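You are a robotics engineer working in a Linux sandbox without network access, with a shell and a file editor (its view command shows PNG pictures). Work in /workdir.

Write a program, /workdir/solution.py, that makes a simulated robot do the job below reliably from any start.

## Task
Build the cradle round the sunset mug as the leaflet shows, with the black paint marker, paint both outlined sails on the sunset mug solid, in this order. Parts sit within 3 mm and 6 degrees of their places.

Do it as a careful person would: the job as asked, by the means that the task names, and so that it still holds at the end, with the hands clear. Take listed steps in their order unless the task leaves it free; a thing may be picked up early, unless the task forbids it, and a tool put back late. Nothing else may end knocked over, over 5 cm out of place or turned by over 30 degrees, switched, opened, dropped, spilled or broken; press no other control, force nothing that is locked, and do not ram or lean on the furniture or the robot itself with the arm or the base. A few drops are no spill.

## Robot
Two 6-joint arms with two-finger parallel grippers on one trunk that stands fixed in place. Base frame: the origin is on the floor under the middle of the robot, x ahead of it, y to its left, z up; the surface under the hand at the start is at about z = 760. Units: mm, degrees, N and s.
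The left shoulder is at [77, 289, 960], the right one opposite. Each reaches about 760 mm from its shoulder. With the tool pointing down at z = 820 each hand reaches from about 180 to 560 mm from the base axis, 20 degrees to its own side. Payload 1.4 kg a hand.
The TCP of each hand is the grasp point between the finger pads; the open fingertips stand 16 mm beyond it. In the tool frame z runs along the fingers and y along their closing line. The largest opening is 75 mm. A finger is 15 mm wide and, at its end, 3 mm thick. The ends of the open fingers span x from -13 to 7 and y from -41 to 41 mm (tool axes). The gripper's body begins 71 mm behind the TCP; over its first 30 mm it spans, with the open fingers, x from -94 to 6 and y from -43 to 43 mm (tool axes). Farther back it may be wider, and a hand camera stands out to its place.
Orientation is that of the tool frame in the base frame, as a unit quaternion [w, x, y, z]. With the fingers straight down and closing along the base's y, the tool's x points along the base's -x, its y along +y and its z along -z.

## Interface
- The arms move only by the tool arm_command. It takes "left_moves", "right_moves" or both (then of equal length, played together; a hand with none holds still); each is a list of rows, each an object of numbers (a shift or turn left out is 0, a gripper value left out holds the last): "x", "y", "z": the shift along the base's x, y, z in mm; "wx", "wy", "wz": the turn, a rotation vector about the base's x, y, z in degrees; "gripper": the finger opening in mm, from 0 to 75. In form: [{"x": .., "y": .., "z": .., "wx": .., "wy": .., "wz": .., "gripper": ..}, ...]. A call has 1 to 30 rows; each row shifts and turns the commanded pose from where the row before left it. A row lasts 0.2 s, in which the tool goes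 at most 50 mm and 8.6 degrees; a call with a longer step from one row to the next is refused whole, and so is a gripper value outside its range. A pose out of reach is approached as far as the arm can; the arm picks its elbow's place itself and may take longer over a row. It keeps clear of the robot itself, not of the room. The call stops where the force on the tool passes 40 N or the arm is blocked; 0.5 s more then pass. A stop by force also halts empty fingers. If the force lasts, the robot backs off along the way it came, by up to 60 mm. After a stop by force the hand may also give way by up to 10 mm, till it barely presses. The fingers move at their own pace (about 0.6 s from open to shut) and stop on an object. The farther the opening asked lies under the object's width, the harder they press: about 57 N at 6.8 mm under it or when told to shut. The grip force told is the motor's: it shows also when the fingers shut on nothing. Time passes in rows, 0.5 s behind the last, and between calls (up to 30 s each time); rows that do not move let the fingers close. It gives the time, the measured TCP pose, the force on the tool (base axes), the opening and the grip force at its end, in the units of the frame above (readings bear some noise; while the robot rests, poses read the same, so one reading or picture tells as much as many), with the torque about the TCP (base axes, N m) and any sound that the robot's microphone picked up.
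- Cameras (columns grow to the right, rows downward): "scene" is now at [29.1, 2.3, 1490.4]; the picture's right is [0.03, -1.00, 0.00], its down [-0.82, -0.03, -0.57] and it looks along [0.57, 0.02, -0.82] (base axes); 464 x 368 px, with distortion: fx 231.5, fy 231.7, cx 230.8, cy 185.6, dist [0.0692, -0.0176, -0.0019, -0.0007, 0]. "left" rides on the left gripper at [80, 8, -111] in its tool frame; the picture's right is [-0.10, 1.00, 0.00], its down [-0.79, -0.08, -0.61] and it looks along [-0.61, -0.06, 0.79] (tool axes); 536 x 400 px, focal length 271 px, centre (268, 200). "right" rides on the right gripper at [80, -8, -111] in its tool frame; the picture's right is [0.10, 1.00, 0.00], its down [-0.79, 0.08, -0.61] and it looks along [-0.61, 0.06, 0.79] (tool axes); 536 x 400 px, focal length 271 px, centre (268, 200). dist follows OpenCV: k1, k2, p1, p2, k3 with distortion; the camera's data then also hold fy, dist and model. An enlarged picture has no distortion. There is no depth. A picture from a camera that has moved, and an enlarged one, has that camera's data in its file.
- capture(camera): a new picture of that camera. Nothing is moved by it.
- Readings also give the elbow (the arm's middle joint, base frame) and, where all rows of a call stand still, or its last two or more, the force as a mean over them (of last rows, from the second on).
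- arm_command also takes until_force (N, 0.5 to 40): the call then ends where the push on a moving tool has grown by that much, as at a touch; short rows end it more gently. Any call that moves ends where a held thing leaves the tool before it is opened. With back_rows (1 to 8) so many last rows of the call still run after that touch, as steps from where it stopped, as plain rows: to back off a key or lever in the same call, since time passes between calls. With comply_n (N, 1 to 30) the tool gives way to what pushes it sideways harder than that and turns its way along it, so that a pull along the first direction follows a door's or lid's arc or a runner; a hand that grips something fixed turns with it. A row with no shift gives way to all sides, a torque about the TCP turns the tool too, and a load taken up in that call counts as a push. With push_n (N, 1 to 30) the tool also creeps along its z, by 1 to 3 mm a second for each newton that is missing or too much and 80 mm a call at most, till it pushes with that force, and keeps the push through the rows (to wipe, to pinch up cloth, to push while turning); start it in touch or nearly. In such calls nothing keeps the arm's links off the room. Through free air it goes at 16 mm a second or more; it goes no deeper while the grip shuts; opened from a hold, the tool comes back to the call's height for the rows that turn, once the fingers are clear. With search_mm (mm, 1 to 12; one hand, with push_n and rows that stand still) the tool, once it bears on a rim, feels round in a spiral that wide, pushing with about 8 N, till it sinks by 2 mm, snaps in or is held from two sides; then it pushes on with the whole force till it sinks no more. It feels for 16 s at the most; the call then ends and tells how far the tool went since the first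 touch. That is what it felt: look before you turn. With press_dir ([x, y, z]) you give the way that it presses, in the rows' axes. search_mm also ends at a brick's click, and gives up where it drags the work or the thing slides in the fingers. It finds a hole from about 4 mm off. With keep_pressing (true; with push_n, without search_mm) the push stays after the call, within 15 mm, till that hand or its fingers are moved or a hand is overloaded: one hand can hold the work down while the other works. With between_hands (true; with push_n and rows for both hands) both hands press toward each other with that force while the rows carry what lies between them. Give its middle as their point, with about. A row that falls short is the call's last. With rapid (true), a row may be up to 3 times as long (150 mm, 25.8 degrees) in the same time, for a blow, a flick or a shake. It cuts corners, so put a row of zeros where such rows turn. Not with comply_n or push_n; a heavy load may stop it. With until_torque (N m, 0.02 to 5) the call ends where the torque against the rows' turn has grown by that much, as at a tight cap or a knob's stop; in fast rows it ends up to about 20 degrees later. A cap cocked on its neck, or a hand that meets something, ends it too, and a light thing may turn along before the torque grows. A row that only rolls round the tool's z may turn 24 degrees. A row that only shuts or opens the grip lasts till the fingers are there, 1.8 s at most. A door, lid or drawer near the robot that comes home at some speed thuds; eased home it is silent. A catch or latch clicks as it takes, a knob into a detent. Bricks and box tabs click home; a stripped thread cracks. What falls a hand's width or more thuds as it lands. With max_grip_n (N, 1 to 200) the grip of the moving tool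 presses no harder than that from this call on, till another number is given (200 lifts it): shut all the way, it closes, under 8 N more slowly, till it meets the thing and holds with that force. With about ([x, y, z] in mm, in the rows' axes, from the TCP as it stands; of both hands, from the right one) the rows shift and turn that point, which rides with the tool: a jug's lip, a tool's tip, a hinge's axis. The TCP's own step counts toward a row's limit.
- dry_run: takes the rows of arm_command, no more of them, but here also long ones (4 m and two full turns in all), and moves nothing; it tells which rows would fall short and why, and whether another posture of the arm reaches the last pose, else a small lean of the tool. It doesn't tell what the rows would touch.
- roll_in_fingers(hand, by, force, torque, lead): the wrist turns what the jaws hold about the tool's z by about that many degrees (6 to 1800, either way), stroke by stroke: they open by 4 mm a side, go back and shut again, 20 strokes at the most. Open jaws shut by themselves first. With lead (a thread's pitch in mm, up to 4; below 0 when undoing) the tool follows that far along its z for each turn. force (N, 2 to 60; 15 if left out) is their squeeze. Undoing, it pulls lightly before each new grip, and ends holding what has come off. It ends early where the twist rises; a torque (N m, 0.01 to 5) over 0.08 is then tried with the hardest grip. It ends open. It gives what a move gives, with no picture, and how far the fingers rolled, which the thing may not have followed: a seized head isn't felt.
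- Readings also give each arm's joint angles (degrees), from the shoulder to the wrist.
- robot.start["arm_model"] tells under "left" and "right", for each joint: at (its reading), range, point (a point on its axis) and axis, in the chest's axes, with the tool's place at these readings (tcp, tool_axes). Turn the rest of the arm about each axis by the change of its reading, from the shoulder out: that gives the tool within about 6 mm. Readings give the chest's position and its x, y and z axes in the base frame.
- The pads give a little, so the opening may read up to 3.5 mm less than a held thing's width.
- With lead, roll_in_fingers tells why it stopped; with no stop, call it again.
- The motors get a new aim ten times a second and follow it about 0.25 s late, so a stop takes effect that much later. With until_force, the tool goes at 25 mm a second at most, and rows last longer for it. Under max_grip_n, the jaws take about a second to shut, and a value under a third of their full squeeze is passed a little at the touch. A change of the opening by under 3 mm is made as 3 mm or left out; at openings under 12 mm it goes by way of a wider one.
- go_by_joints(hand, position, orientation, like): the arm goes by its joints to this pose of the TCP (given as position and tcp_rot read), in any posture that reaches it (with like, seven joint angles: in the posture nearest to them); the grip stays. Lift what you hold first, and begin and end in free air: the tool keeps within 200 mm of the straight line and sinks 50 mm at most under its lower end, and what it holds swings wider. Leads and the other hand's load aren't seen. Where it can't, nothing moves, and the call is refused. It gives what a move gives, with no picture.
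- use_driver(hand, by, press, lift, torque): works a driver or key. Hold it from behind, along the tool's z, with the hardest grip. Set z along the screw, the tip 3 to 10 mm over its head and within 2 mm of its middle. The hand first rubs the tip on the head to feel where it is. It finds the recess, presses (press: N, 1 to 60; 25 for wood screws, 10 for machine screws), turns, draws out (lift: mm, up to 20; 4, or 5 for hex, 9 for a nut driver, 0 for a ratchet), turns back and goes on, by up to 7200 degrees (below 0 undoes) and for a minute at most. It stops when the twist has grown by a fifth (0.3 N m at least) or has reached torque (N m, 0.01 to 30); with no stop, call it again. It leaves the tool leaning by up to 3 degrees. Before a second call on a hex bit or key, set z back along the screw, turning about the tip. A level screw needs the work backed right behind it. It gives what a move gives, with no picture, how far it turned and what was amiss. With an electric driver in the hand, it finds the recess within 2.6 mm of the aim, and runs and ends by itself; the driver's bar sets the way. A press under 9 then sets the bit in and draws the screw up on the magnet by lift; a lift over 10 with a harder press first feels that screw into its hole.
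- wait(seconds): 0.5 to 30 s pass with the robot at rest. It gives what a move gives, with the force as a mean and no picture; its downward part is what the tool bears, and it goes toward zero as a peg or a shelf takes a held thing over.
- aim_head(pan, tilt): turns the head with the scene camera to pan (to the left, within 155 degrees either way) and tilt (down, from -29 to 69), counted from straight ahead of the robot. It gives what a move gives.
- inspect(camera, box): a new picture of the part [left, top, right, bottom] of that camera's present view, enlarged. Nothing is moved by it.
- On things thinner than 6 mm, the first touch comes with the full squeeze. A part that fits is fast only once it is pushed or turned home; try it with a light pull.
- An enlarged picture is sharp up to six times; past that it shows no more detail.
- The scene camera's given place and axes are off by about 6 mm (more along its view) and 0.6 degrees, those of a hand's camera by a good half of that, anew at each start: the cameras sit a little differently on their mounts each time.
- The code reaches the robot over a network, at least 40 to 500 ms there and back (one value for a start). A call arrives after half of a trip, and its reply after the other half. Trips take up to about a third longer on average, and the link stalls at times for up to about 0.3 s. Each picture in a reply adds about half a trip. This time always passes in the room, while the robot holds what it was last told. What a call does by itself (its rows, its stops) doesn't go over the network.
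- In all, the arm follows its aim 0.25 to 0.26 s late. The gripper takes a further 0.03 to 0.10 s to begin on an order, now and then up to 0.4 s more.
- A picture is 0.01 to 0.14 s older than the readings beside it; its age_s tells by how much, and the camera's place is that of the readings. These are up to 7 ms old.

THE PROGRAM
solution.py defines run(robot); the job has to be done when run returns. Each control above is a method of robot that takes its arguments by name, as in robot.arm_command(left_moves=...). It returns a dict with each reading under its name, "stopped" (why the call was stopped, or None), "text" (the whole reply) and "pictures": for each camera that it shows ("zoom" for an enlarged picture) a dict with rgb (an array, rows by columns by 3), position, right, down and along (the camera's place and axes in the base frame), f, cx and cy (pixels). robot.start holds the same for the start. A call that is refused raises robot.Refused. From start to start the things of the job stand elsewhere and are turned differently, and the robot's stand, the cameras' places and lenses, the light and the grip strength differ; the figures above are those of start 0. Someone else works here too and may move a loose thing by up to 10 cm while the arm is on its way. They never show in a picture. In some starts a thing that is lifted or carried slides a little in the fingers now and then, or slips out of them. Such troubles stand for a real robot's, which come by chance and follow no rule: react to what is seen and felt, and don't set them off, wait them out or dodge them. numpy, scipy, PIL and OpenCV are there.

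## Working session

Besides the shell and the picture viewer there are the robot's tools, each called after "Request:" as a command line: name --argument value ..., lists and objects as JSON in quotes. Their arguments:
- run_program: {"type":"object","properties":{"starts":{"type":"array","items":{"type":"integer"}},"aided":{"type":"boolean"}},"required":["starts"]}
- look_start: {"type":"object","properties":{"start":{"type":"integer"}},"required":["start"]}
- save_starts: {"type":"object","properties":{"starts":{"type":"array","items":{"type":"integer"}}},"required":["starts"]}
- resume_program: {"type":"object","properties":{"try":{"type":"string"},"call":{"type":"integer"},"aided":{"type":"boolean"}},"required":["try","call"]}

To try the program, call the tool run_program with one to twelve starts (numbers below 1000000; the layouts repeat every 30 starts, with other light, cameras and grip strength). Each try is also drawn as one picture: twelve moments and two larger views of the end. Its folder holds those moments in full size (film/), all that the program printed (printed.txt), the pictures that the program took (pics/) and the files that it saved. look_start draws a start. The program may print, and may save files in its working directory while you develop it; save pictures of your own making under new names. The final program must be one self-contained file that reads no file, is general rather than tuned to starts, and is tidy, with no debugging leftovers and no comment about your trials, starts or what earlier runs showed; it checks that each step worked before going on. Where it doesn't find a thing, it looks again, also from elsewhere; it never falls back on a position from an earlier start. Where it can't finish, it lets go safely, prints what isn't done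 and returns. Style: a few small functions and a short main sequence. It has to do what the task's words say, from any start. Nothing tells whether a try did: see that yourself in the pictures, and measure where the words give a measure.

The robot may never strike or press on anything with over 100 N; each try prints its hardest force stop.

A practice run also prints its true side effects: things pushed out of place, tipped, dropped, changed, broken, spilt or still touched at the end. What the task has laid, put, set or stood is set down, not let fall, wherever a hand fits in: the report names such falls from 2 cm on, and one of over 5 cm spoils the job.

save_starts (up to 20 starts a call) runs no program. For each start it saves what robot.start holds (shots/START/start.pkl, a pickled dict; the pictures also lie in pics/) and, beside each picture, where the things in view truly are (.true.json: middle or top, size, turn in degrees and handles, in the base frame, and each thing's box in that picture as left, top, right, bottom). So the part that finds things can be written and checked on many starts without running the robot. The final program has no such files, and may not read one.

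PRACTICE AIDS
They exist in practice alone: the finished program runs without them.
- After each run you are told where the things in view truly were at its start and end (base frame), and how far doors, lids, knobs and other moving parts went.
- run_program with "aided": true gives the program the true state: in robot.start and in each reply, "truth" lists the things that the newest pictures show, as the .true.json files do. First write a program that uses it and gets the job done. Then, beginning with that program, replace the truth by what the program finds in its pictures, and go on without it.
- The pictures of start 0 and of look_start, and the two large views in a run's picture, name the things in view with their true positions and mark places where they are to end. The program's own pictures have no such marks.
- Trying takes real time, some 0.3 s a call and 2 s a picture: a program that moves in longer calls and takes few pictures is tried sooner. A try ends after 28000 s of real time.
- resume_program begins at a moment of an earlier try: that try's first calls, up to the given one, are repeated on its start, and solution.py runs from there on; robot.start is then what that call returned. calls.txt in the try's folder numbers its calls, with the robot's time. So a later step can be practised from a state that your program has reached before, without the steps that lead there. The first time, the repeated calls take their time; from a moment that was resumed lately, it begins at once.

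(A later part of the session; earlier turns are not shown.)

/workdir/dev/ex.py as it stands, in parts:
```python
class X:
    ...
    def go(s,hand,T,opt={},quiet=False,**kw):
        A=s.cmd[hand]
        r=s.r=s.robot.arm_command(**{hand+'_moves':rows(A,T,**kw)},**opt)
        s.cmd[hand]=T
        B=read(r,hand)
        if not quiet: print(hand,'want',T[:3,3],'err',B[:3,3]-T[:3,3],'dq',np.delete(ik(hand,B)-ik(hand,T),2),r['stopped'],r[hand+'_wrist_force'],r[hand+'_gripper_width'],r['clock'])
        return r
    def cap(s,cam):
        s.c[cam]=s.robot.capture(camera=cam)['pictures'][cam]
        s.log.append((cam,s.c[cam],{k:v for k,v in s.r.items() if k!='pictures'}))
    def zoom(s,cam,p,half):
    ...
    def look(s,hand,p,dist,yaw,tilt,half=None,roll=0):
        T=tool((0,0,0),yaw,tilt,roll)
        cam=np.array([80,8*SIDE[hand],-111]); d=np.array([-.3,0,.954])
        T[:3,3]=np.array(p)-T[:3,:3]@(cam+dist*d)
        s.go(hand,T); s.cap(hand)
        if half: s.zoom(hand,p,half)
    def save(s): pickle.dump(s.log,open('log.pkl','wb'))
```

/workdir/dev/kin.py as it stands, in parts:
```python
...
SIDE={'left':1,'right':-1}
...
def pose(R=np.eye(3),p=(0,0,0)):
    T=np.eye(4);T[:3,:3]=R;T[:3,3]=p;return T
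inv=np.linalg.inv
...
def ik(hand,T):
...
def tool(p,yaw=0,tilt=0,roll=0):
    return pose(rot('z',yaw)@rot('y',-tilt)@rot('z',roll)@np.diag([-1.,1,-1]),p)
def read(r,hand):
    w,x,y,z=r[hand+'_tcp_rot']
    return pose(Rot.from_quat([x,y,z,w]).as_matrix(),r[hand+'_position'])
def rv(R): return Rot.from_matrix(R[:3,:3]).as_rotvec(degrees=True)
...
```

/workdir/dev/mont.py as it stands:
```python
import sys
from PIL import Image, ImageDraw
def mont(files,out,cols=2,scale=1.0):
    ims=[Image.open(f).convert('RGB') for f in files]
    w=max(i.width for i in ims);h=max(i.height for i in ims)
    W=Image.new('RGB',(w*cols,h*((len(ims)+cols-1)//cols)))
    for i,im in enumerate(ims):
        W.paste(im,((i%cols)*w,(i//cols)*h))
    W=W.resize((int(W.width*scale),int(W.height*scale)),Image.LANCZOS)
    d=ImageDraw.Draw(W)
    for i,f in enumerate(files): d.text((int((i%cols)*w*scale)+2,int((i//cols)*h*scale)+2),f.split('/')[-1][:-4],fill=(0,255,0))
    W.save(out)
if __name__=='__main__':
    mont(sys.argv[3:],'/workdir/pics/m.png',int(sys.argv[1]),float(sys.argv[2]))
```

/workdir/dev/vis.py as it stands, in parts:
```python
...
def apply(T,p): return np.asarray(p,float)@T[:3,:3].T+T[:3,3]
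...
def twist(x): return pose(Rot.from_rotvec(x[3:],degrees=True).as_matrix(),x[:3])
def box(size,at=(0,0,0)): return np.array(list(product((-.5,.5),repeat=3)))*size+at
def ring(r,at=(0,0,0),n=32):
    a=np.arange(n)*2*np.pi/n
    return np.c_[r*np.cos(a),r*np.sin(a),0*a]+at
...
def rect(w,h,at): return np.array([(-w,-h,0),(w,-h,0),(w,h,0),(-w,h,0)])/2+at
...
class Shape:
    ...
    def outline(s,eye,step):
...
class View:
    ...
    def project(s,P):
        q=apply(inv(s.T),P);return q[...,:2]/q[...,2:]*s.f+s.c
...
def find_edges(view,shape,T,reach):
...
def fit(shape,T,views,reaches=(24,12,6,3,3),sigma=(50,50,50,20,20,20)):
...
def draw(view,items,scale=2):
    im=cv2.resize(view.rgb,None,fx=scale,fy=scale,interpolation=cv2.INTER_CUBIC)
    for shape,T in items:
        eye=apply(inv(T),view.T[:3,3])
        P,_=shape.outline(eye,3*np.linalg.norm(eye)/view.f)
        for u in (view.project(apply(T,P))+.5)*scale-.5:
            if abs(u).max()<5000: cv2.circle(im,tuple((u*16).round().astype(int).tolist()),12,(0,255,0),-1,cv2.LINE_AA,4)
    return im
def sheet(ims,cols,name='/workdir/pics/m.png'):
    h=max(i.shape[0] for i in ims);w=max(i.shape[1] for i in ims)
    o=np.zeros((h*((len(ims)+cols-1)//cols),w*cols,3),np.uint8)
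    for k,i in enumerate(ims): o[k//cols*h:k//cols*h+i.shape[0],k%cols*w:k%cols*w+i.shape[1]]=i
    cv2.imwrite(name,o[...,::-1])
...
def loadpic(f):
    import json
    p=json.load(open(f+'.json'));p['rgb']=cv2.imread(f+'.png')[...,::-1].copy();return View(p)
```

```bash
cd /workdir; cat > dev/shapefit.py <<'EOF'
exec(open('/workdir/dev/kin.py').read());exec(open('/workdir/dev/vis.py').read())
from scipy.spatial import cKDTree
def shapefit(make,par,obs,iters=4,reach=4,sig=(50,50,50,20,20,20)):
    names=list(par);x=np.array([par[k] for k in names],float)
    for it in range(iters):
        S=make(**dict(zip(names,x)))
        S2=[make(**dict(zip(names,x+.05*e))) for e in np.eye(len(x))]
        H=np.eye(len(x))*1.;g=np.zeros(len(x));rs=[]
        for o in obs:
            v,T=o[:2]
            T,sc=fit(S,T,[v],(reach,3),sig);o[1]=T
            P,uv,n,off,w=find_edges(v,S,T,reach)
            p=w*np.exp(-.5*(off/(reach*.35))**2);tot=p.sum(1);res=(p*off).sum(1)/(tot+1e-9);wt=tot/(tot+.15)/(1+(res/.7)**2)
            eye=apply(inv(T),v.T[:3,3]);J=[]
            for s in S2:
                Q,D=s.outline(eye,.3);d,i=cKDTree(Q).query(P)
                Q=Q[i]+D[i]*((P-Q[i])*D[i]).sum(1)[:,None]
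                j=((v.project(apply(T,Q))-uv)*n).sum(1)/.05
                wt=wt*(np.linalg.norm(Q-P,axis=1)<.12);J.append(j)
            J=np.array(J).T
            K=np.array([((v.project(apply(T@twist(e*.01),P))-uv)*n).sum(1)/.01 for e in np.eye(6)]).T
            sw=np.sqrt(wt)[:,None];J=J*sw;K=K*sw
            J=J-K@np.linalg.solve(K.T@K+np.eye(6)*.01,K.T@J)
            H+=J.T@J;g+=J.T@(res*sw[:,0]);rs.append(np.sqrt((wt*res**2).sum()/wt.sum()))
        x=x+np.linalg.solve(H,g)
    print({k:round(float(a),2) for k,a in zip(names,x)},'rms',np.round(rs,2))
    return make(**dict(zip(names,x)))
UP=(0,0,1)
def mkbase(s1=-29,s2=31,y=7,sw=17.6,sl=67.6,h1=-57,h2=57,hx=-31,hy=64,r=7.8,px=-12.5,py=-63,pl=51.6,pw=25.6,lo=2):
    return Shape([box((146,170,22-lo),(0,0,11+lo/2))],[(m,UP) for m in (rect(sw,sl,(s1,y,22)),rect(sw,sl,(s2,y,22)),rect(pl,pw,(px,py,22)),ring(r,(h1,y,22)),ring(r,(h2,y,22)),ring(r,(hx,hy,22)))])
EOF
cat > dev/t3.py <<'EOF'
exec(open('shapefit.py').read())
L=pickle.load(open('../runs/008_start1/sys.pkl','rb'))
B=mkbase();TB=pose(p=(625,-355,760));obs=[];out=[]
for tag,cmd,r,p in L:
    v=View(p)
    T,sc=fit(B,TB,[v],(32,24,12,6,3,3));obs.append([v,T,sc])
B=shapefit(mkbase,dict(s1=-29,s2=31,y=7,sw=17.6,sl=67.6,h1=-57,h2=57,hx=-31,hy=64,r=7.8,px=-12.5,py=-63,pl=51.6,pw=25.6,lo=2),[o for o in obs[-14:] if o[2]>.7])
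for (tag,cmd,r,p),(v,T,sc) in zip(L,obs):
    T,sc=fit(B,T,[v],(3,3))
    R=read(r,'right');true=TB@inv(T)@R
    out.append((tag,cmd,R,true,sc))
    print(tag,f'{sc:.2f}','cmd',cmd[:3,3].round(1),'rd-cmd',R[:3,3]-cmd[:3,3],'true-rd',true[:3,3]-R[:3,3],rv(inv(R)@true),'dq',np.delete(ik('right',R)-ik('right',cmd),2))
pickle.dump(out,open('sys1.pkl','wb'))
sheet([draw(o[0],[(B,o[1])],1) for o in obs[:1]+obs[-5:]],3)
EOF
cd dev; time python3 t3.py
```

```text
{'s1': -29.03, 's2': 31.21, 'y': 6.92, 'sw': 16.54, 'sl': 66.85, 'h1': -56.84, 'h2': 57.06, 'hx': -30.93, 'hy': 64.1, 'r': 7.13, 'px': -12.11, 'py': -63.1, 'pl': 50.89, 'pw': 25.02, 'lo': 4.67} rms [0.2  0.23 0.22 0.22 0.35 0.25 0.23 0.2  0.2  0.22 0.22 0.23 0.17]
arrive 0.84 cmd [ 540. -355.  850.] rd-cmd [-2.6  0.3  3.3] true-rd [ 0.66 -0.36  1.87] [-0.86 -1.12  5.85] dq [ 0.13 -0.57  0.24  0.58  0.42  0.19]
wait 0.84 cmd [ 540. -355.  850.] rd-cmd [-2.6  0.3  3.4] true-rd [ 0.92 -0.11  2.12] [-0.88 -1.13  5.81] dq [ 0.12 -0.58  0.22  0.6   0.43  0.29]
wait 0.84 cmd [ 540. -355.  850.] rd-cmd [-2.6  0.3  3.4] true-rd [ 0.89 -0.07  2.14] [-0.86 -1.14  5.81] dq [ 0.12 -0.58  0.22  0.6   0.43  0.29]
wait 0.84 cmd [ 540. -355.  850.] rd-cmd [-2.6  0.3  3.4] true-rd [ 0.9  -0.09  2.12] [-0.86 -1.14  5.81] dq [ 0.12 -0.58  0.22  0.6   0.43  0.29]
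wait 0.85 cmd [ 540. -355.  850.] rd-cmd [-2.6  0.3  3.4] true-rd [ 0.9  -0.09  2.12] [-0.85 -1.14  5.81] dq [ 0.12 -0.7   0.46  0.38  0.42  0.29]
step0 0.84 cmd [ 541. -355.  850.] rd-cmd [-1.6  0.1  3.8] true-rd [1.04 0.64 2.32] [-0.63 -1.12  5.87] dq [ 0.1  -0.72  0.42  0.2   0.37  0.17]
step0 0.87 cmd [ 542. -355.  850.] rd-cmd [0.2 0.1 4.4] true-rd [1.07 0.46 2.15] [-0.69 -1.22  5.9 ] dq [ 0.16 -0.4  -0.27  0.45  0.49  0.22]
step0 0.85 cmd [ 543. -355.  850.] rd-cmd [ 0.3 -0.4  4.1] true-rd [1.04 0.48 2.12] [-0.8  -1.15  5.82] dq [ 0.1  -0.61  0.18 -0.03  0.45  0.16]
step0 0.84 cmd [ 544. -355.  850.] rd-cmd [-0.5 -0.4  3.6] true-rd [1.05 0.34 2.24] [-0.85 -1.16  5.79] dq [ 0.09 -0.68  0.41 -0.07  0.46  0.15]
step0 0.87 cmd [ 545. -355.  850.] rd-cmd [ 0.3 -0.3  3.7] true-rd [0.9  0.05 1.85] [-0.81 -1.13  5.77] dq [ 0.11 -0.46  0.01  0.11  0.46  0.17]
step0 0.84 cmd [ 546. -355.  850.] rd-cmd [-0.1 -0.6  4.4] true-rd [0.78 0.13 2.52] [-0.75 -1.13  5.84] dq [ 0.07 -0.59  0.08  0.17  0.45  0.13]
step0 0.88 cmd [ 547. -355.  850.] rd-cmd [0.4 0.4 4.4] true-rd [1.15 0.16 2.2 ] [-0.68 -1.15  5.98] dq [ 0.15 -0.6   0.11  0.05  0.35  0.23]
step0 0.87 cmd [ 548. -355.  850.] rd-cmd [-0.6 -0.8  3.3] true-rd [1.07 0.44 2.1 ] [-0.69 -1.13  5.94] dq [ 0.04 -0.68  0.51 -0.16  0.45  0.1 ]
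step0 0.87 cmd [ 547. -355.  850.] rd-cmd [ 0.4 -0.9  3.4] true-rd [1.15 0.53 2.07] [-0.71 -1.13  5.93] dq [ 0.04 -0.4  -0.03  0.09  0.45  0.1 ]
step0 0.88 cmd [ 546. -355.  850.] rd-cmd [ 1.3 -0.9  3.5] true-rd [1.16 0.51 2.04] [-0.72 -1.12  5.92] dq [ 0.05 -0.15 -0.5   0.32  0.45  0.12]
step0 0.84 cmd [ 545. -355.  850.] rd-cmd [ 1.7 -0.8  2.8] true-rd [0.98 0.29 2.07] [-0.78 -1.15  5.82] dq [ 0.08  0.25 -1.09  0.72  0.48  0.13]
step0 0.87 cmd [ 544. -355.  850.] rd-cmd [ 0.8 -0.5  1.1] true-rd [1.14 0.71 1.7 ] [-0.68 -1.1   5.93] dq [ 0.07  0.36 -0.91  0.69  0.41  0.24]
step0 0.84 cmd [ 543. -355.  850.] rd-cmd [-0.3 -0.4 -1. ] true-rd [0.82 0.19 1.57] [-0.82 -1.13  5.82] dq [ 0.08  0.67 -1.02  0.94  0.46  0.25]
step0 0.81 cmd [ 542. -355.  850.] rd-cmd [-1.1 -0.2 -3. ] true-rd [0.59 0.65 1.9 ] [-0.75 -1.06  5.9 ] dq [ 0.07  0.81 -0.82  0.84  0.37  0.24]
step0 0.81 cmd [ 541. -355.  850.] rd-cmd [-1.7  0.1 -5.7] true-rd [0.75 0.24 1.45] [-0.83 -1.08  5.81] dq [ 0.11  1.17 -0.87  0.88  0.41  0.27]
step0 0.84 cmd [ 540. -355.  850.] rd-cmd [-1.7  0.1 -6.9] true-rd [0.98 0.66 1.46] [-0.73 -1.04  5.91] dq [ 0.12  1.49 -1.18  1.09  0.44  0.27]
step1 0.80 cmd [ 540. -354.  850.] rd-cmd [-2.6 -0.1 -7.1] true-rd [0.82 0.2  1.41] [-0.69 -1.06  5.91] dq [ 0.08  1.26 -0.72  0.87  0.43  0.24]
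step1 0.80 cmd [ 540. -353.  850.] rd-cmd [-2.5  0.1 -7. ] true-rd [ 0.75 -0.35  1.47] [-0.67 -1.07  5.96] dq [ 0.12  1.28 -0.77  0.9   0.41  0.05]
step1 0.80 cmd [ 540. -352.  850.] rd-cmd [-2.5 -1.  -7. ] true-rd [ 0.52 -0.64  1.34] [-0.67 -1.06  6.02] dq [-0.01  1.31 -0.83  0.93  0.37 -0.08]
step1 0.79 cmd [ 540. -351.  850.] rd-cmd [-2.6 -1.3 -7.3] true-rd [ 0.67 -1.66  1.54] [-0.65 -1.07  6.06] dq [-0.05  1.31 -0.75  0.86  0.36 -0.11]
step1 0.80 cmd [ 540. -350.  850.] rd-cmd [-2.6 -2.1 -7.3] true-rd [ 0.64 -1.82  1.58] [-0.69 -1.04  6.08] dq [-0.15  1.33 -0.8   0.88  0.34 -0.21]
step1 0.80 cmd [ 540. -349.  850.] rd-cmd [-2.5 -3.1 -7.3] true-rd [ 0.61 -1.94  1.56] [-0.69 -1.05  6.06] dq [-0.26  1.39 -0.9   0.93  0.31 -0.32]
step1 0.80 cmd [ 540. -348.  850.] rd-cmd [-1.9 -2.8 -7.3] true-rd [ 0.54 -1.88  1.22] [-0.75 -1.06  6.03] dq [-0.21  1.54 -1.17  1.05  0.3  -0.38]
step1 0.79 cmd [ 540. -347.  850.] rd-cmd [-2.2 -2.8 -7.2] true-rd [ 0.27 -1.83  1.29] [-0.74 -1.05  5.97] dq [-0.21  1.45 -1.03  1.01  0.29 -0.5 ]
step1 0.80 cmd [ 540. -348.  850.] rd-cmd [-2.2 -1.9 -7.2] true-rd [ 0.33 -1.69  1.24] [-0.74 -1.05  6.  ] dq [-0.11  1.42 -0.99  0.98  0.31 -0.39]
step1 0.78 cmd [ 540. -349.  850.] rd-cmd [-2.4 -1.4 -7.3] true-rd [ 0.38 -1.16  1.27] [-0.73 -1.06  5.94] dq [-0.05  1.36 -0.85  0.91  0.33 -0.34]
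step1 0.79 cmd [ 540. -350.  850.] rd-cmd [-2.4 -0.7 -7.3] true-rd [ 0.68 -1.16  1.39] [-0.73 -1.07  5.92] dq [ 0.03  1.34 -0.82  0.89  0.36 -0.15]
step1 0.78 cmd [ 540. -351.  850.] rd-cmd [-2.2 -0.3 -7.2] true-rd [0.73 0.   1.34] [-0.8  -1.08  5.83] dq [ 0.07  1.38 -0.91  0.94  0.39  0.01]
step1 0.78 cmd [ 540. -352.  850.] rd-cmd [-2.2  0.3 -7.2] true-rd [0.81 0.39 1.36] [-0.79 -1.08  5.79] dq [ 0.14  1.36 -0.88  0.93  0.41  0.07]
step1 0.80 cmd [ 540. -353.  850.] rd-cmd [-2.4  0.7 -7.2] true-rd [0.8  0.46 1.28] [-0.79 -1.07  5.78] dq [ 0.19  1.3  -0.76  0.87  0.42  0.12]
step1 0.78 cmd [ 540. -354.  850.] rd-cmd [-2.4  1.4 -7.1] true-rd [0.74 0.69 1.28] [-0.78 -1.08  5.75] dq [ 0.27  1.27 -0.73  0.87  0.45  0.2 ]
step1 0.80 cmd [ 540. -355.  850.] rd-cmd [-2.7  1.5 -6.9] true-rd [0.55 0.82 1.48] [-0.81 -1.06  5.79] dq [ 0.27  1.18 -0.61  0.84  0.46  0.31]
step2 0.80 cmd [ 540. -355.  851.] rd-cmd [-2.7  1.5 -7.8] true-rd [0.62 0.83 1.4 ] [-0.82 -1.04  5.8 ] dq [ 0.27  1.22 -0.48  0.66  0.46  0.31]
step2 0.80 cmd [ 540. -355.  852.] rd-cmd [-2.6  1.5 -8.7] true-rd [0.59 0.81 1.4 ] [-0.81 -1.04  5.78] dq [ 0.27  1.29 -0.39  0.51  0.46  0.31]
step2 0.81 cmd [ 540. -355.  853.] rd-cmd [-2.6  1.5 -9.5] true-rd [0.69 0.85 1.36] [-0.8  -1.01  5.85] dq [ 0.27  1.32 -0.27  0.36  0.46  0.31]
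step2 0.81 cmd [ 540. -355.  854.] rd-cmd [ -2.4   1.3 -10.4] true-rd [0.87 0.72 1.25] [-0.8  -1.02  5.85] dq [ 0.25  1.42 -0.24  0.23  0.46  0.29]
step2 0.79 cmd [ 540. -355.  855.] rd-cmd [ -2.8   1.3 -11.1] true-rd [0.8  0.71 1.34] [-0.79 -0.99  5.82] dq [0.25 1.34 0.06 0.   0.46 0.29]
step2 0.78 cmd [ 540. -355.  856.] rd-cmd [ -3.2   1.4 -12.4] true-rd [0.73 0.55 1.28] [-0.81 -1.05  5.76] dq [ 0.26  1.42  0.22 -0.12  0.47  0.3 ]
step2 0.83 cmd [ 540. -355.  857.] rd-cmd [ -2.8   1.3 -11.7] true-rd [0.99 0.57 1.21] [-0.76 -1.03  5.84] dq [ 0.25  1.49 -0.07  0.1   0.47  0.29]
step2 0.83 cmd [ 540. -355.  858.] rd-cmd [ -3.1   0.4 -12.5] true-rd [0.88 0.96 1.13] [-0.76 -1.02  5.84] dq [ 0.14  1.47  0.15 -0.1   0.45  0.18]
step2 0.83 cmd [ 540. -355.  857.] rd-cmd [ -3.1   0.5 -11.5] true-rd [0.89 0.84 1.1 ] [-0.77 -1.02  5.85] dq [0.15 1.42 0.   0.1  0.45 0.19]
step2 0.83 cmd [ 540. -355.  856.] rd-cmd [ -3.1   0.6 -10.6] true-rd [0.91 0.71 1.19] [-0.78 -1.02  5.86] dq [ 0.17  1.38 -0.13  0.27  0.45  0.21]
step2 0.83 cmd [ 540. -355.  855.] rd-cmd [-3.1  0.6 -9.7] true-rd [0.9  0.71 1.33] [-0.76 -1.04  5.85] dq [ 0.17  1.34 -0.27  0.45  0.45  0.21]
step2 0.83 cmd [ 540. -355.  854.] rd-cmd [-3.1  0.6 -8.6] true-rd [0.91 0.71 1.2 ] [-0.77 -1.04  5.86] dq [ 0.17  1.29 -0.44  0.66  0.45  0.21]
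step2 0.83 cmd [ 540. -355.  853.] rd-cmd [-3.1  0.6 -7.7] true-rd [0.91 0.71 1.29] [-0.77 -1.04  5.85] dq [ 0.17  1.25 -0.57  0.84  0.45  0.21]
step2 0.83 cmd [ 540. -355.  852.] rd-cmd [-3.1  0.6 -6.7] true-rd [0.91 0.67 1.31] [-0.79 -1.03  5.85] dq [ 0.17  1.21 -0.72  1.03  0.45  0.21]
step2 0.84 cmd [ 540. -355.  851.] rd-cmd [-2.8  0.6 -5.7] true-rd [0.85 0.8  1.33] [-0.77 -1.05  5.85] dq [ 0.17  1.24 -1.01  1.29  0.45  0.21]
step2 0.84 cmd [ 540. -355.  850.] rd-cmd [-2.6  0.4 -4.7] true-rd [0.99 0.69 1.64] [-0.76 -1.04  5.87] dq [ 0.14  1.13 -1.03  1.31  0.43  0.19]
dither 0.80 cmd [ 541.1 -356.8  846.3] rd-cmd [-1.3  -0.06 -3.63] true-rd [ 0.68 -0.49  1.74] [-0.81 -1.11  5.85] dq [-0.08  0.59 -0.26  0.34 -0.17 -0.07]
dither 0.81 cmd [ 536.1 -352.5  853.3] rd-cmd [-3.23  0.39 -5.8 ] true-rd [ 0.49 -0.69  1.74] [-0.78 -1.09  6.01] dq [-0.01  0.4   0.58 -0.1  -0.01  0.1 ]
dither 0.87 cmd [ 540.9 -353.2  850.3] rd-cmd [ 0.05 -0.04  3.55] true-rd [ 0.92 -0.69  2.17] [-0.79 -1.16  5.97] dq [ 0.03 -0.62  0.32 -0.11  0.06 -0.09]
dither 0.84 cmd [ 543.5 -352.5  846. ] rd-cmd [-0.48 -0.03  4.08] true-rd [ 0.66 -0.83  2.28] [-0.74 -1.16  5.96] dq [-0.01 -0.39 -0.23  0.56 -0.02 -0.12]
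dither 0.85 cmd [ 542.9 -358.7  851.8] rd-cmd [ 0.24 -0.67  3.06] true-rd [ 0.88 -0.38  1.92] [-0.9  -1.15  5.81] dq [-0.13 -0.23 -0.29  0.35 -0.15  0.01]
dither 0.83 cmd [ 537.4 -352.1  850.3] rd-cmd [-2.01  0.09 -3.13] true-rd [0.63 0.04 1.49] [-0.78 -1.08  5.92] dq [ 0.02  0.33  0.09  0.21  0.06 -0.12]
dither 0.83 cmd [ 538.4 -355.6  846.2] rd-cmd [-0.5   0.32  0.27] true-rd [ 0.71 -0.65  1.91] [-0.71 -1.12  6.01] dq [ 0.03 -0.08  0.07  0.07  0.02  0.03]
dither 0.80 cmd [ 537.  -353.6  851.2] rd-cmd [-2.89 -0.06 -5.08] true-rd [ 0.59 -0.22  1.57] [-0.86 -1.06  5.86] dq [ 0.03  0.58  0.08  0.32  0.23 -0.01]
rand 0.99 cmd [ 531.5 -369.   909.8] rd-cmd [ 1.56 -0.04 -6.53] true-rd [-2.72 -0.11  2.47] [ 0.16 -1.38  5.68] dq [ 0.25  1.2  -0.6  -0.05  0.74  0.69]
rand 0.90 cmd [ 538.8 -368.3  858.1] rd-cmd [-3.14  2.93  3.69] true-rd [0.29 0.95 3.43] [-0.82 -1.14  5.69] dq [ 0.12 -0.7   0.29  0.78 -0.55 -0.41]
rand 0.96 cmd [ 518.6 -308.3  906. ] rd-cmd [ 2.22 -2.14 -0.24] true-rd [ 1.62 -1.1   3.22] [-0.94 -0.71  6.1 ] dq [-0.37  0.32 -0.36 -0.24 -0.5  -0.75]
rand 0.96 cmd [ 529.4 -374.5  873.5] rd-cmd [-2.23  0.35  4.2 ] true-rd [-1.77  0.24  2.2 ] [ 0.07 -1.55  5.64] dq [ 0.13 -1.67  2.   -1.24  0.46  0.56]
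rand 0.92 cmd [ 478.4 -315.1  897.2] rd-cmd [-0.   -1.72 -2.43] true-rd [-0.1  -3.57  6.5 ] [-1.22  0.35  6.21] dq [-0.33  0.8  -0.8   0.77 -0.41 -0.87]
rand 0.91 cmd [ 503.6 -397.   877. ] rd-cmd [-1.51 -0.03  4.08] true-rd [1.51 0.05 3.04] [-0.84 -1.13  5.82] dq [ 0.13 -0.93  0.6  -0.04  0.56  0.16]
rand 0.76 cmd [ 510.5 -391.2  855.4] rd-cmd [-2.86 -1.42 -5.45] true-rd [-8.67  3.93 11.22] [0.83 0.38 7.36] dq [-0.46  0.92 -0.43  0.73 -0.58  0.12]
rand 0.96 cmd [ 490.  -301.9  871.9] rd-cmd [ 1.85 -0.65 -3.91] true-rd [-0.64 -0.13  1.26] [-0.63 -1.13  6.11] dq [-0.27  1.3  -1.28  0.83 -0.59 -0.61]
rand 0.99 cmd [ 514.  -300.4  880. ] rd-cmd [-3.24  0.85 -2.89] true-rd [-2.37  1.14  1.67] [-0.09 -1.3   5.98] dq [ 0.25 -0.04  0.65 -0.1   0.39  0.36]
rand 0.98 cmd [ 564.9 -359.8  895.5] rd-cmd [-2.29 -1.41  4.44] true-rd [-1.11 -0.11  2.08] [-0.2  -1.44  5.9 ] dq [ 0.08 -1.05  0.9  -0.13  0.6  -0.78]
rand 0.94 cmd [ 511.5 -326.9  892.7] rd-cmd [ 2.63 -4.84 -3.57] true-rd [-2.42 -2.22  1.43] [ 0.27 -1.37  6.05] dq [-0.38  0.84 -0.54 -0.34  0.64  0.22]
rand 0.98 cmd [ 562.7 -298.8  850.9] rd-cmd [-2.04 -4.85 -4.78] true-rd [-4.47 -3.17  1.5 ] [ 0.51 -1.26  6.09] dq [-0.35  0.7  -0.46  0.86  0.61  0.07]
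rand 0.89 cmd [ 484.9 -298.3  903.4] rd-cmd [-2.08  0.58 -5.3 ] true-rd [0.   0.68 3.05] [-0.61 -1.12  5.57] dq [ 0.08  0.75 -0.05  0.38 -0.13 -0.64]
rand 0.98 cmd [ 550.2 -304.2  866. ] rd-cmd [-3.59 -1.02  5.73] true-rd [-2.27 -1.56  1.92] [-0.09 -1.42  6.21] dq [-0.27 -1.05  0.36  0.77 -0.37  0.49]
real	0m4.382s
user	0m4.273s
sys	0m0.279s
```

View /workdir/pics/m.png

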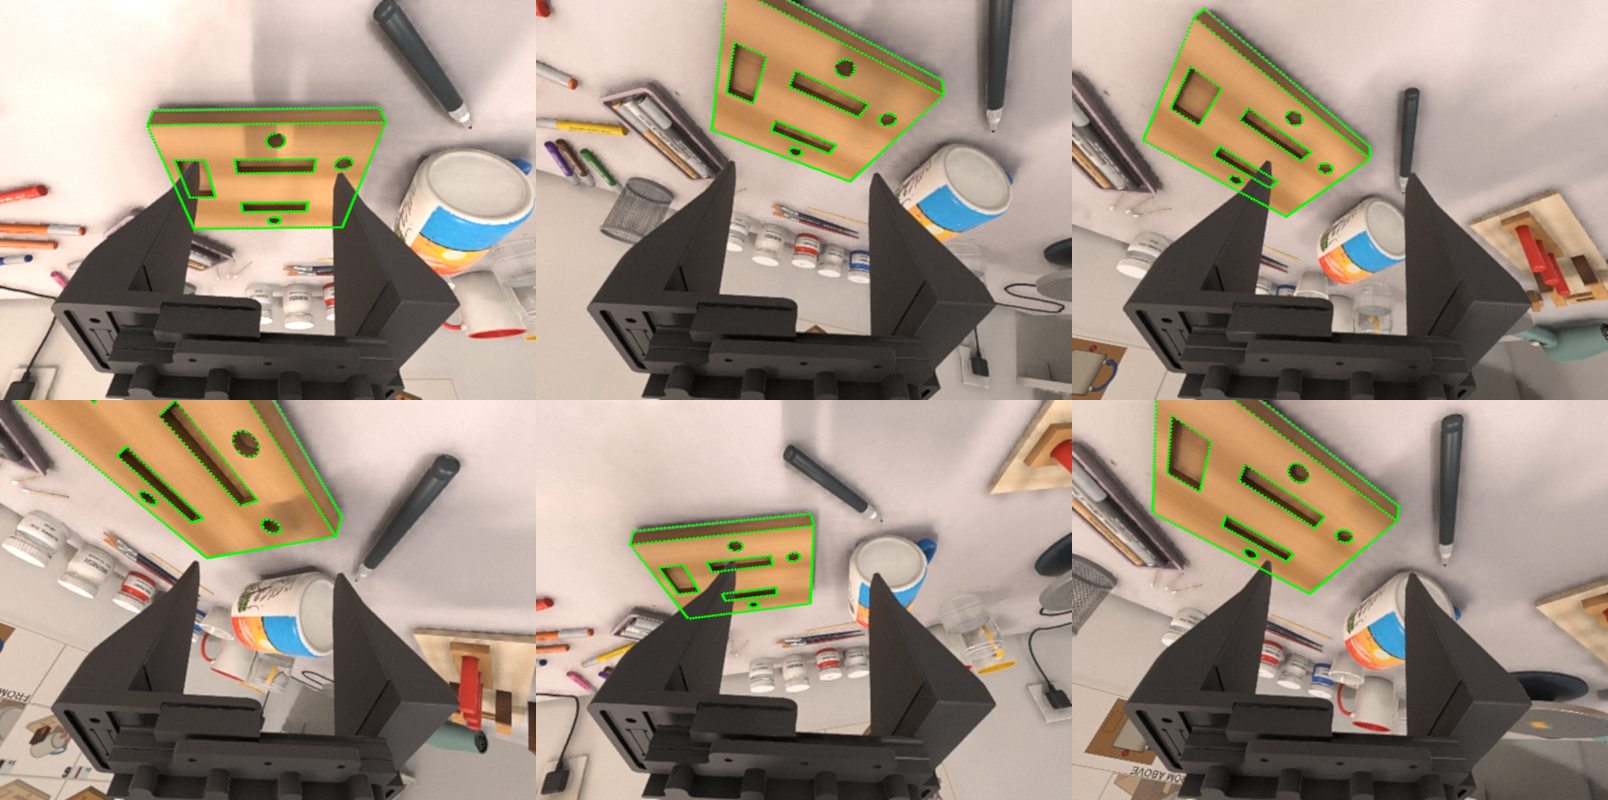

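```bash
cd /workdir; sed -i "s/,'dq',np.delete(ik(hand,B)-ik(hand,T),2)//" dev/ex.py; cat > dev/e1.py <<'EOF'
def run(robot):
    x=X(robot)
    x.look('right',(635,-150,800),260,30,30,80)
    x.look('right',(635,-115,780),230,10,35,50)
    x.look('right',(640,-185,800),260,50,45,80)
    x.look('right',(527,-244,766),220,0,5,80)
    x.go('right',tool((250,-480,1000),-30,10))
    x.look('left',(635,-140,790),330,-50,35,90)
    x.zoom('left',(635,-115,780),55)
    x.look('left',(574,219,773),220,0,15,45)
    x.look('left',(574,219,773),240,60,15,45)
    x.look('left',(574,219,773),240,-60,15,45)
    x.go('left',tool((250,480,1000),30,10))
    x.cap('scene');x.zoom('scene',(574,219,773),100);x.zoom('scene',(640,-165,792),110)
    for g,T in ((75,tool((330,-20,1150),60,90,-30)),(75,tool((330,-20,1150),60,90,60)),(14,tool((330,-20,1150),60,90,60)),(14,tool((330,-20,1150),60,90,110)),(14,tool((330,-20,1150),60,90,-30)),(0,tool((330,-20,1150),60,90,-110))):
        x.go('right',T,gripper=g);x.r=robot.wait(seconds=1)
        x.zoom('scene',T[:3,:3]@(-20,0,-50)+T[:3,3],130)
    for g in (0,14,26,50,66,75):
        x.go('right',tool((330,-200,900),0,0),gripper=g);x.go('left',tool((330,200,900),0,0),gripper=g);x.r=robot.wait(seconds=1)
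        for h in SIDE:
            x.cap(h);x.zoom(h,read(x.r,h)[:3,3],50)
    x.save()
EOF
cat dev/kin.py dev/ex.py dev/e1.py > solution.py
cat > dev/t3.py <<'EOF'
exec(open('shapefit.py').read())
L=pickle.load(open('../runs/008_start1/sys.pkl','rb'))
B=mkbase(lo=4);TB=pose(p=(625,-355,760))
par=dict(s1=-29,s2=31,y=7,sw=17.6,sl=67.6,h1=-57,h2=57,hx=-31,hy=64,r=7.8,px=-12.5,py=-63,pl=51.6,pw=25.6,lo=4)
for gam in (1,1.6,2.2):
  print(gam)
  for vs,T0 in (([View(l[3]) for l in L[-14:]],TB),([loadpic('../runs/005_start0/pics/007_zoom')],pose(p=(575,-355,760))),([loadpic('../runs/006_start0/pics/011_zoom')],pose(p=(575,-355,760)))):
    obs=[]
    for v in vs:
        T,sc=fit(B,T0,[v],(48,32,24,12,6,3,3))
        v.img=cv2.GaussianBlur(255*(v.rgb.astype(np.float32)/255)**gam,(0,0),.7)
        if sc>.85: obs.append([v,T,sc])
    shapefit(mkbase,par,obs)
EOF
cd dev; python3 t3.py | cut -c1-250
```

```text
1
{'s1': -29.02, 's2': 31.22, 'y': 6.87, 'sw': 16.46, 'sl': 66.82, 'h1': -56.82, 'h2': 57.08, 'hx': -30.92, 'hy': 64.07, 'r': 7.09, 'px': -12.11, 'py': -63.13, 'pl': 50.89, 'pw': 25.03, 'lo': 4.9} rms [0.23 0.19 0.22 0.36 0.26 0.22 0.2  0.2  0.2  0.21 
{'s1': -29.16, 's2': 30.81, 'y': 7.09, 'sw': 17.45, 'sl': 67.55, 'h1': -56.9, 'h2': 56.6, 'hx': -31.01, 'hy': 64.18, 'r': 7.61, 'px': -12.18, 'py': -63.05, 'pl': 51.57, 'pw': 25.51, 'lo': 4.8} rms [0.17]
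{'s1': -29.07, 's2': 30.91, 'y': 6.96, 'sw': 17.28, 'sl': 67.42, 'h1': -56.84, 'h2': 56.76, 'hx': -31.01, 'hy': 64.1, 'r': 7.64, 'px': -12.11, 'py': -63.09, 'pl': 51.38, 'pw': 25.39, 'lo': 4.04} rms [0.12]
1.6
{'s1': -29.05, 's2': 31.12, 'y': 6.89, 'sw': 16.77, 'sl': 67.09, 'h1': -56.85, 'h2': 56.96, 'hx': -31.01, 'hy': 64.05, 'r': 7.23, 'px': -12.12, 'py': -63.11, 'pl': 51.14, 'pw': 25.18, 'lo': 4.9} rms [0.21 0.17 0.2  0.33 0.25 0.17 0.17 0.18 0.18 0.19 
{'s1': -29.16, 's2': 30.78, 'y': 7.09, 'sw': 17.48, 'sl': 67.61, 'h1': -56.93, 'h2': 56.56, 'hx': -31.07, 'hy': 64.16, 'r': 7.65, 'px': -12.2, 'py': -63.05, 'pl': 51.59, 'pw': 25.56, 'lo': 4.77} rms [0.17]
{'s1': -29.07, 's2': 30.88, 'y': 6.97, 'sw': 17.31, 'sl': 67.5, 'h1': -56.82, 'h2': 56.73, 'hx': -31.0, 'hy': 64.11, 'r': 7.65, 'px': -12.12, 'py': -63.08, 'pl': 51.4, 'pw': 25.44, 'lo': 3.89} rms [0.11]
2.2
{'s1': -29.06, 's2': 31.01, 'y': 6.9, 'sw': 17.06, 'sl': 67.28, 'h1': -56.87, 'h2': 56.83, 'hx': -31.05, 'hy': 64.04, 'r': 7.36, 'px': -12.17, 'py': -63.08, 'pl': 51.37, 'pw': 25.31, 'lo': 4.94} rms [0.19 0.16 0.18 0.34 0.24 0.14 0.15 0.15 0.16 0.17 
{'s1': -29.17, 's2': 30.75, 'y': 7.1, 'sw': 17.51, 'sl': 67.65, 'h1': -56.94, 'h2': 56.52, 'hx': -31.1, 'hy': 64.16, 'r': 7.67, 'px': -12.2, 'py': -63.03, 'pl': 51.63, 'pw': 25.59, 'lo': 4.76} rms [0.16]
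{'s1': -29.07, 's2': 30.86, 'y': 6.98, 'sw': 17.35, 'sl': 67.56, 'h1': -56.83, 'h2': 56.68, 'hx': -31.02, 'hy': 64.13, 'r': 7.69, 'px': -12.12, 'py': -63.08, 'pl': 51.44, 'pw': 25.48, 'lo': 3.82} rms [0.11]
```

Request:
run_program --starts '[1]'

```text
start 1: the program ran to its end; ended at 85 s after 90 calls; force stops 0; side effects: none; picture: runs/009_start1/film.png
truly, at the start (base frame, mm): vee block middle [471.0, 106.0, 792.0], turned -91.0 degrees; vee block middle [523.0, 106.0, 792.0], turned -91.0 degrees; stop peg middle [496.0, 28.0, 802.0], turned -91.0 degrees; stop peg middle [496.0, -16.0, 802.0], turned -91.0 degrees; stop peg middle [496.0, -60.0, 802.0], turned -91.0 degrees; hand rest middle [429.0, 163.0, 793.0], turned 14.0 degrees; cork pad middle [574.0, 219.0, 773.0], turned -15.0 degrees; sunset mug middle [640.0, -165.0, 792.0], turned -83.0 degrees; black paint marker middle [527.0, -244.0, 766.0], turned 139.0 degrees; hair dryer middle [603.0, 405.0, 789.0], turned -152.0 degrees; cradle base middle [625.0, -355.0, 771.0], turned -90.0 degrees; small ware board middle [497.0, 88.0, 770.0], turned -91.0 degrees; hair dryer switch middle [648.0, 396.0, 805.0], slid to -0.0 (shut 0.0, open 16.0)
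truly, at the end (base frame, mm): vee block middle [471.0, 106.0, 792.0], turned -91.0 degrees; vee block middle [523.0, 106.0, 792.0], turned -91.0 degrees; stop peg middle [496.0, 28.0, 802.0], turned -91.0 degrees; stop peg middle [496.0, -16.0, 802.0], turned -91.0 degrees; stop peg middle [496.0, -60.0, 802.0], turned -91.0 degrees; hand rest middle [429.0, 163.0, 793.0], turned 14.0 degrees; cork pad middle [574.0, 219.0, 773.0], turned -15.0 degrees; sunset mug middle [640.0, -165.0, 792.0], turned -83.0 degrees; black paint marker middle [527.0, -244.0, 766.0], turned 139.0 degrees; small ware board middle [497.0, 88.0, 770.0], turned -91.0 degrees; nib of the black marker middle [569.0, -195.0, 766.0], slid to -0.0 (shut 0.0, open 3.0); wheel head middle [665.0, 150.0, 816.0], turned to -0.0 degrees (shut 0.0, open 360.0); cradle base middle [625.0, -355.0, 771.0], turned -90.0 degrees; banding wheel middle [665.0, 150.0, 780.0], turned -90.0 degrees; hair dryer middle [603.0, 405.0, 789.0], turned -152.0 degrees; cap of the black marker middle [528.0, -563.0, 766.0], turned -69.0 degrees
truly, parts that move: hair dryer switch slides from 0 (shut) to 16 (open) mm: -0 at the start, -0 to -0 on the way, -0 at the end; wheel head turns from 0 (shut) to 360 (open) degrees: -0 at the start, -0 to -0 on the way, -0 at the end; nib of the black marker slides from 0 (shut) to 3 (open) mm: -0 at the start, -0 to -0 on the way, -0 at the end
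right want [ 573.16 -176.47  919.68] err [-5.76  0.37  2.82] None [-14.1, -1.0, -3.8] 75.0 2.0
right want [ 581.24 -116.36  875.12] err [ 1.46 -0.64  9.78] None [1.9, -0.1, 3.4] 75.0 3.6
right want [ 572.49 -253.01  898.32] err [-1.99 -0.39 -3.22] None [-4.5, 2.1, -1.8] 75.0 5.8
right want [ 532.33 -236.    865.72] err [ 1.47 -2.2   3.98] None [-17.6, -1.9, -2.8] 75.0 8.4
right want [ 250. -480. 1000.] err [ 0.6 -1.  -6.6] None [-1.7, 1.0, -3.9] 75.0 11.4
left want [543.72 -43.66 946.06] err [ 0.58  7.96 -0.46] None [0.7, 1.2, -1.5] 75.0 14.8
left want [561.93 211.   872.13] err [-2.93  7.1   2.97] None [4.6, -0.4, 0.5] 75.0 17.6
left want [569.53 195.25 889.01] err [-4.63  7.65  2.79] None [2.3, -0.3, 0.2] 75.0 20.2
left want [555.67 234.75 889.01] err [-5.77  4.35 -7.51] None [15.4, -1.9, 2.0] 75.0 24.6
left want [ 250.  480. 1000.] err [-3.9  5.  -8.6] None [-1.6, -1.7, -4.2] 75.0 27.9
right want [ 330.  -20. 1150.] err [-2.3  0.   2.4] None [-0.6, -0.9, 2.2] 75.0 31.7
right want [ 330.  -20. 1150.] err [ 1.8  1.4 -1.9] None [4.1, 1.0, 3.4] 75.0 36.5
right want [ 330.  -20. 1150.] err [ 1.3  1.  -1.4] None [2.3, 0.8, 1.2] 14.4 39.5
right want [ 330.  -20. 1150.] err [ 0.5 -0.1  1.7] None [-0.3, 1.2, 2.4] 14.4 43.3
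right want [ 330.  -20. 1150.] err [-0.6 -0.6 -5.9] None [-4.3, -0.3, -2.3] 14.4 49.3
right want [ 330.  -20. 1150.] err [ 1.1 -1.5  3.6] None [0.3, 0.7, 4.6] 0.0 53.7
right want [ 330. -200.  900.] err [1.7 1.5 5.3] None [-1.2, -0.8, 1.7] 0.0 58.7
left want [330. 200. 900.] err [-9.1  8.4 -0.3] None [-7.9, 3.3, -2.4] 0.0 61.0
right want [ 330. -200.  900.] err [1.  1.9 4.7] None [0.4, 0.3, 1.8] 14.0 64.2
left want [330. 200. 900.] err [-8.6  7.9 -0.7] None [-3.3, 1.5, -0.7] 14.0 65.3
right want [ 330. -200.  900.] err [1.1 1.6 4.4] None [-0.1, -0.4, 2.5] 26.0 68.6
left want [330. 200. 900.] err [-8.9  7.7 -0.5] None [-2.8, 1.0, -1.3] 26.0 69.7
right want [ 330. -200.  900.] err [1.  1.5 4.3] None [-0.6, -0.6, 1.6] 50.1 73.0
left want [330. 200. 900.] err [-8.9  7.7 -0.5] None [-3.9, 1.6, 0.1] 50.1 74.0
right want [ 330. -200.  900.] err [1.  1.5 4.2] None [-1.0, -0.8, 1.5] 66.0 77.3
left want [330. 200. 900.] err [-8.9  7.6 -0.5] None [-3.5, 1.5, -1.2] 66.0 78.3
right want [ 330. -200.  900.] err [1.  1.5 4.2] None [-1.7, -0.4, 1.7] 75.0 81.5
left want [330. 200. 900.] err [-8.9  7.6 -0.5] None [-3.6, 1.8, -1.4] 75.0 82.5
```

```bash
cd /workdir; python3 dev/mont.py 4 0.85 $(ls runs/009_start1/pics/*zoom.png | head -20)
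```

```text
(no output)
```

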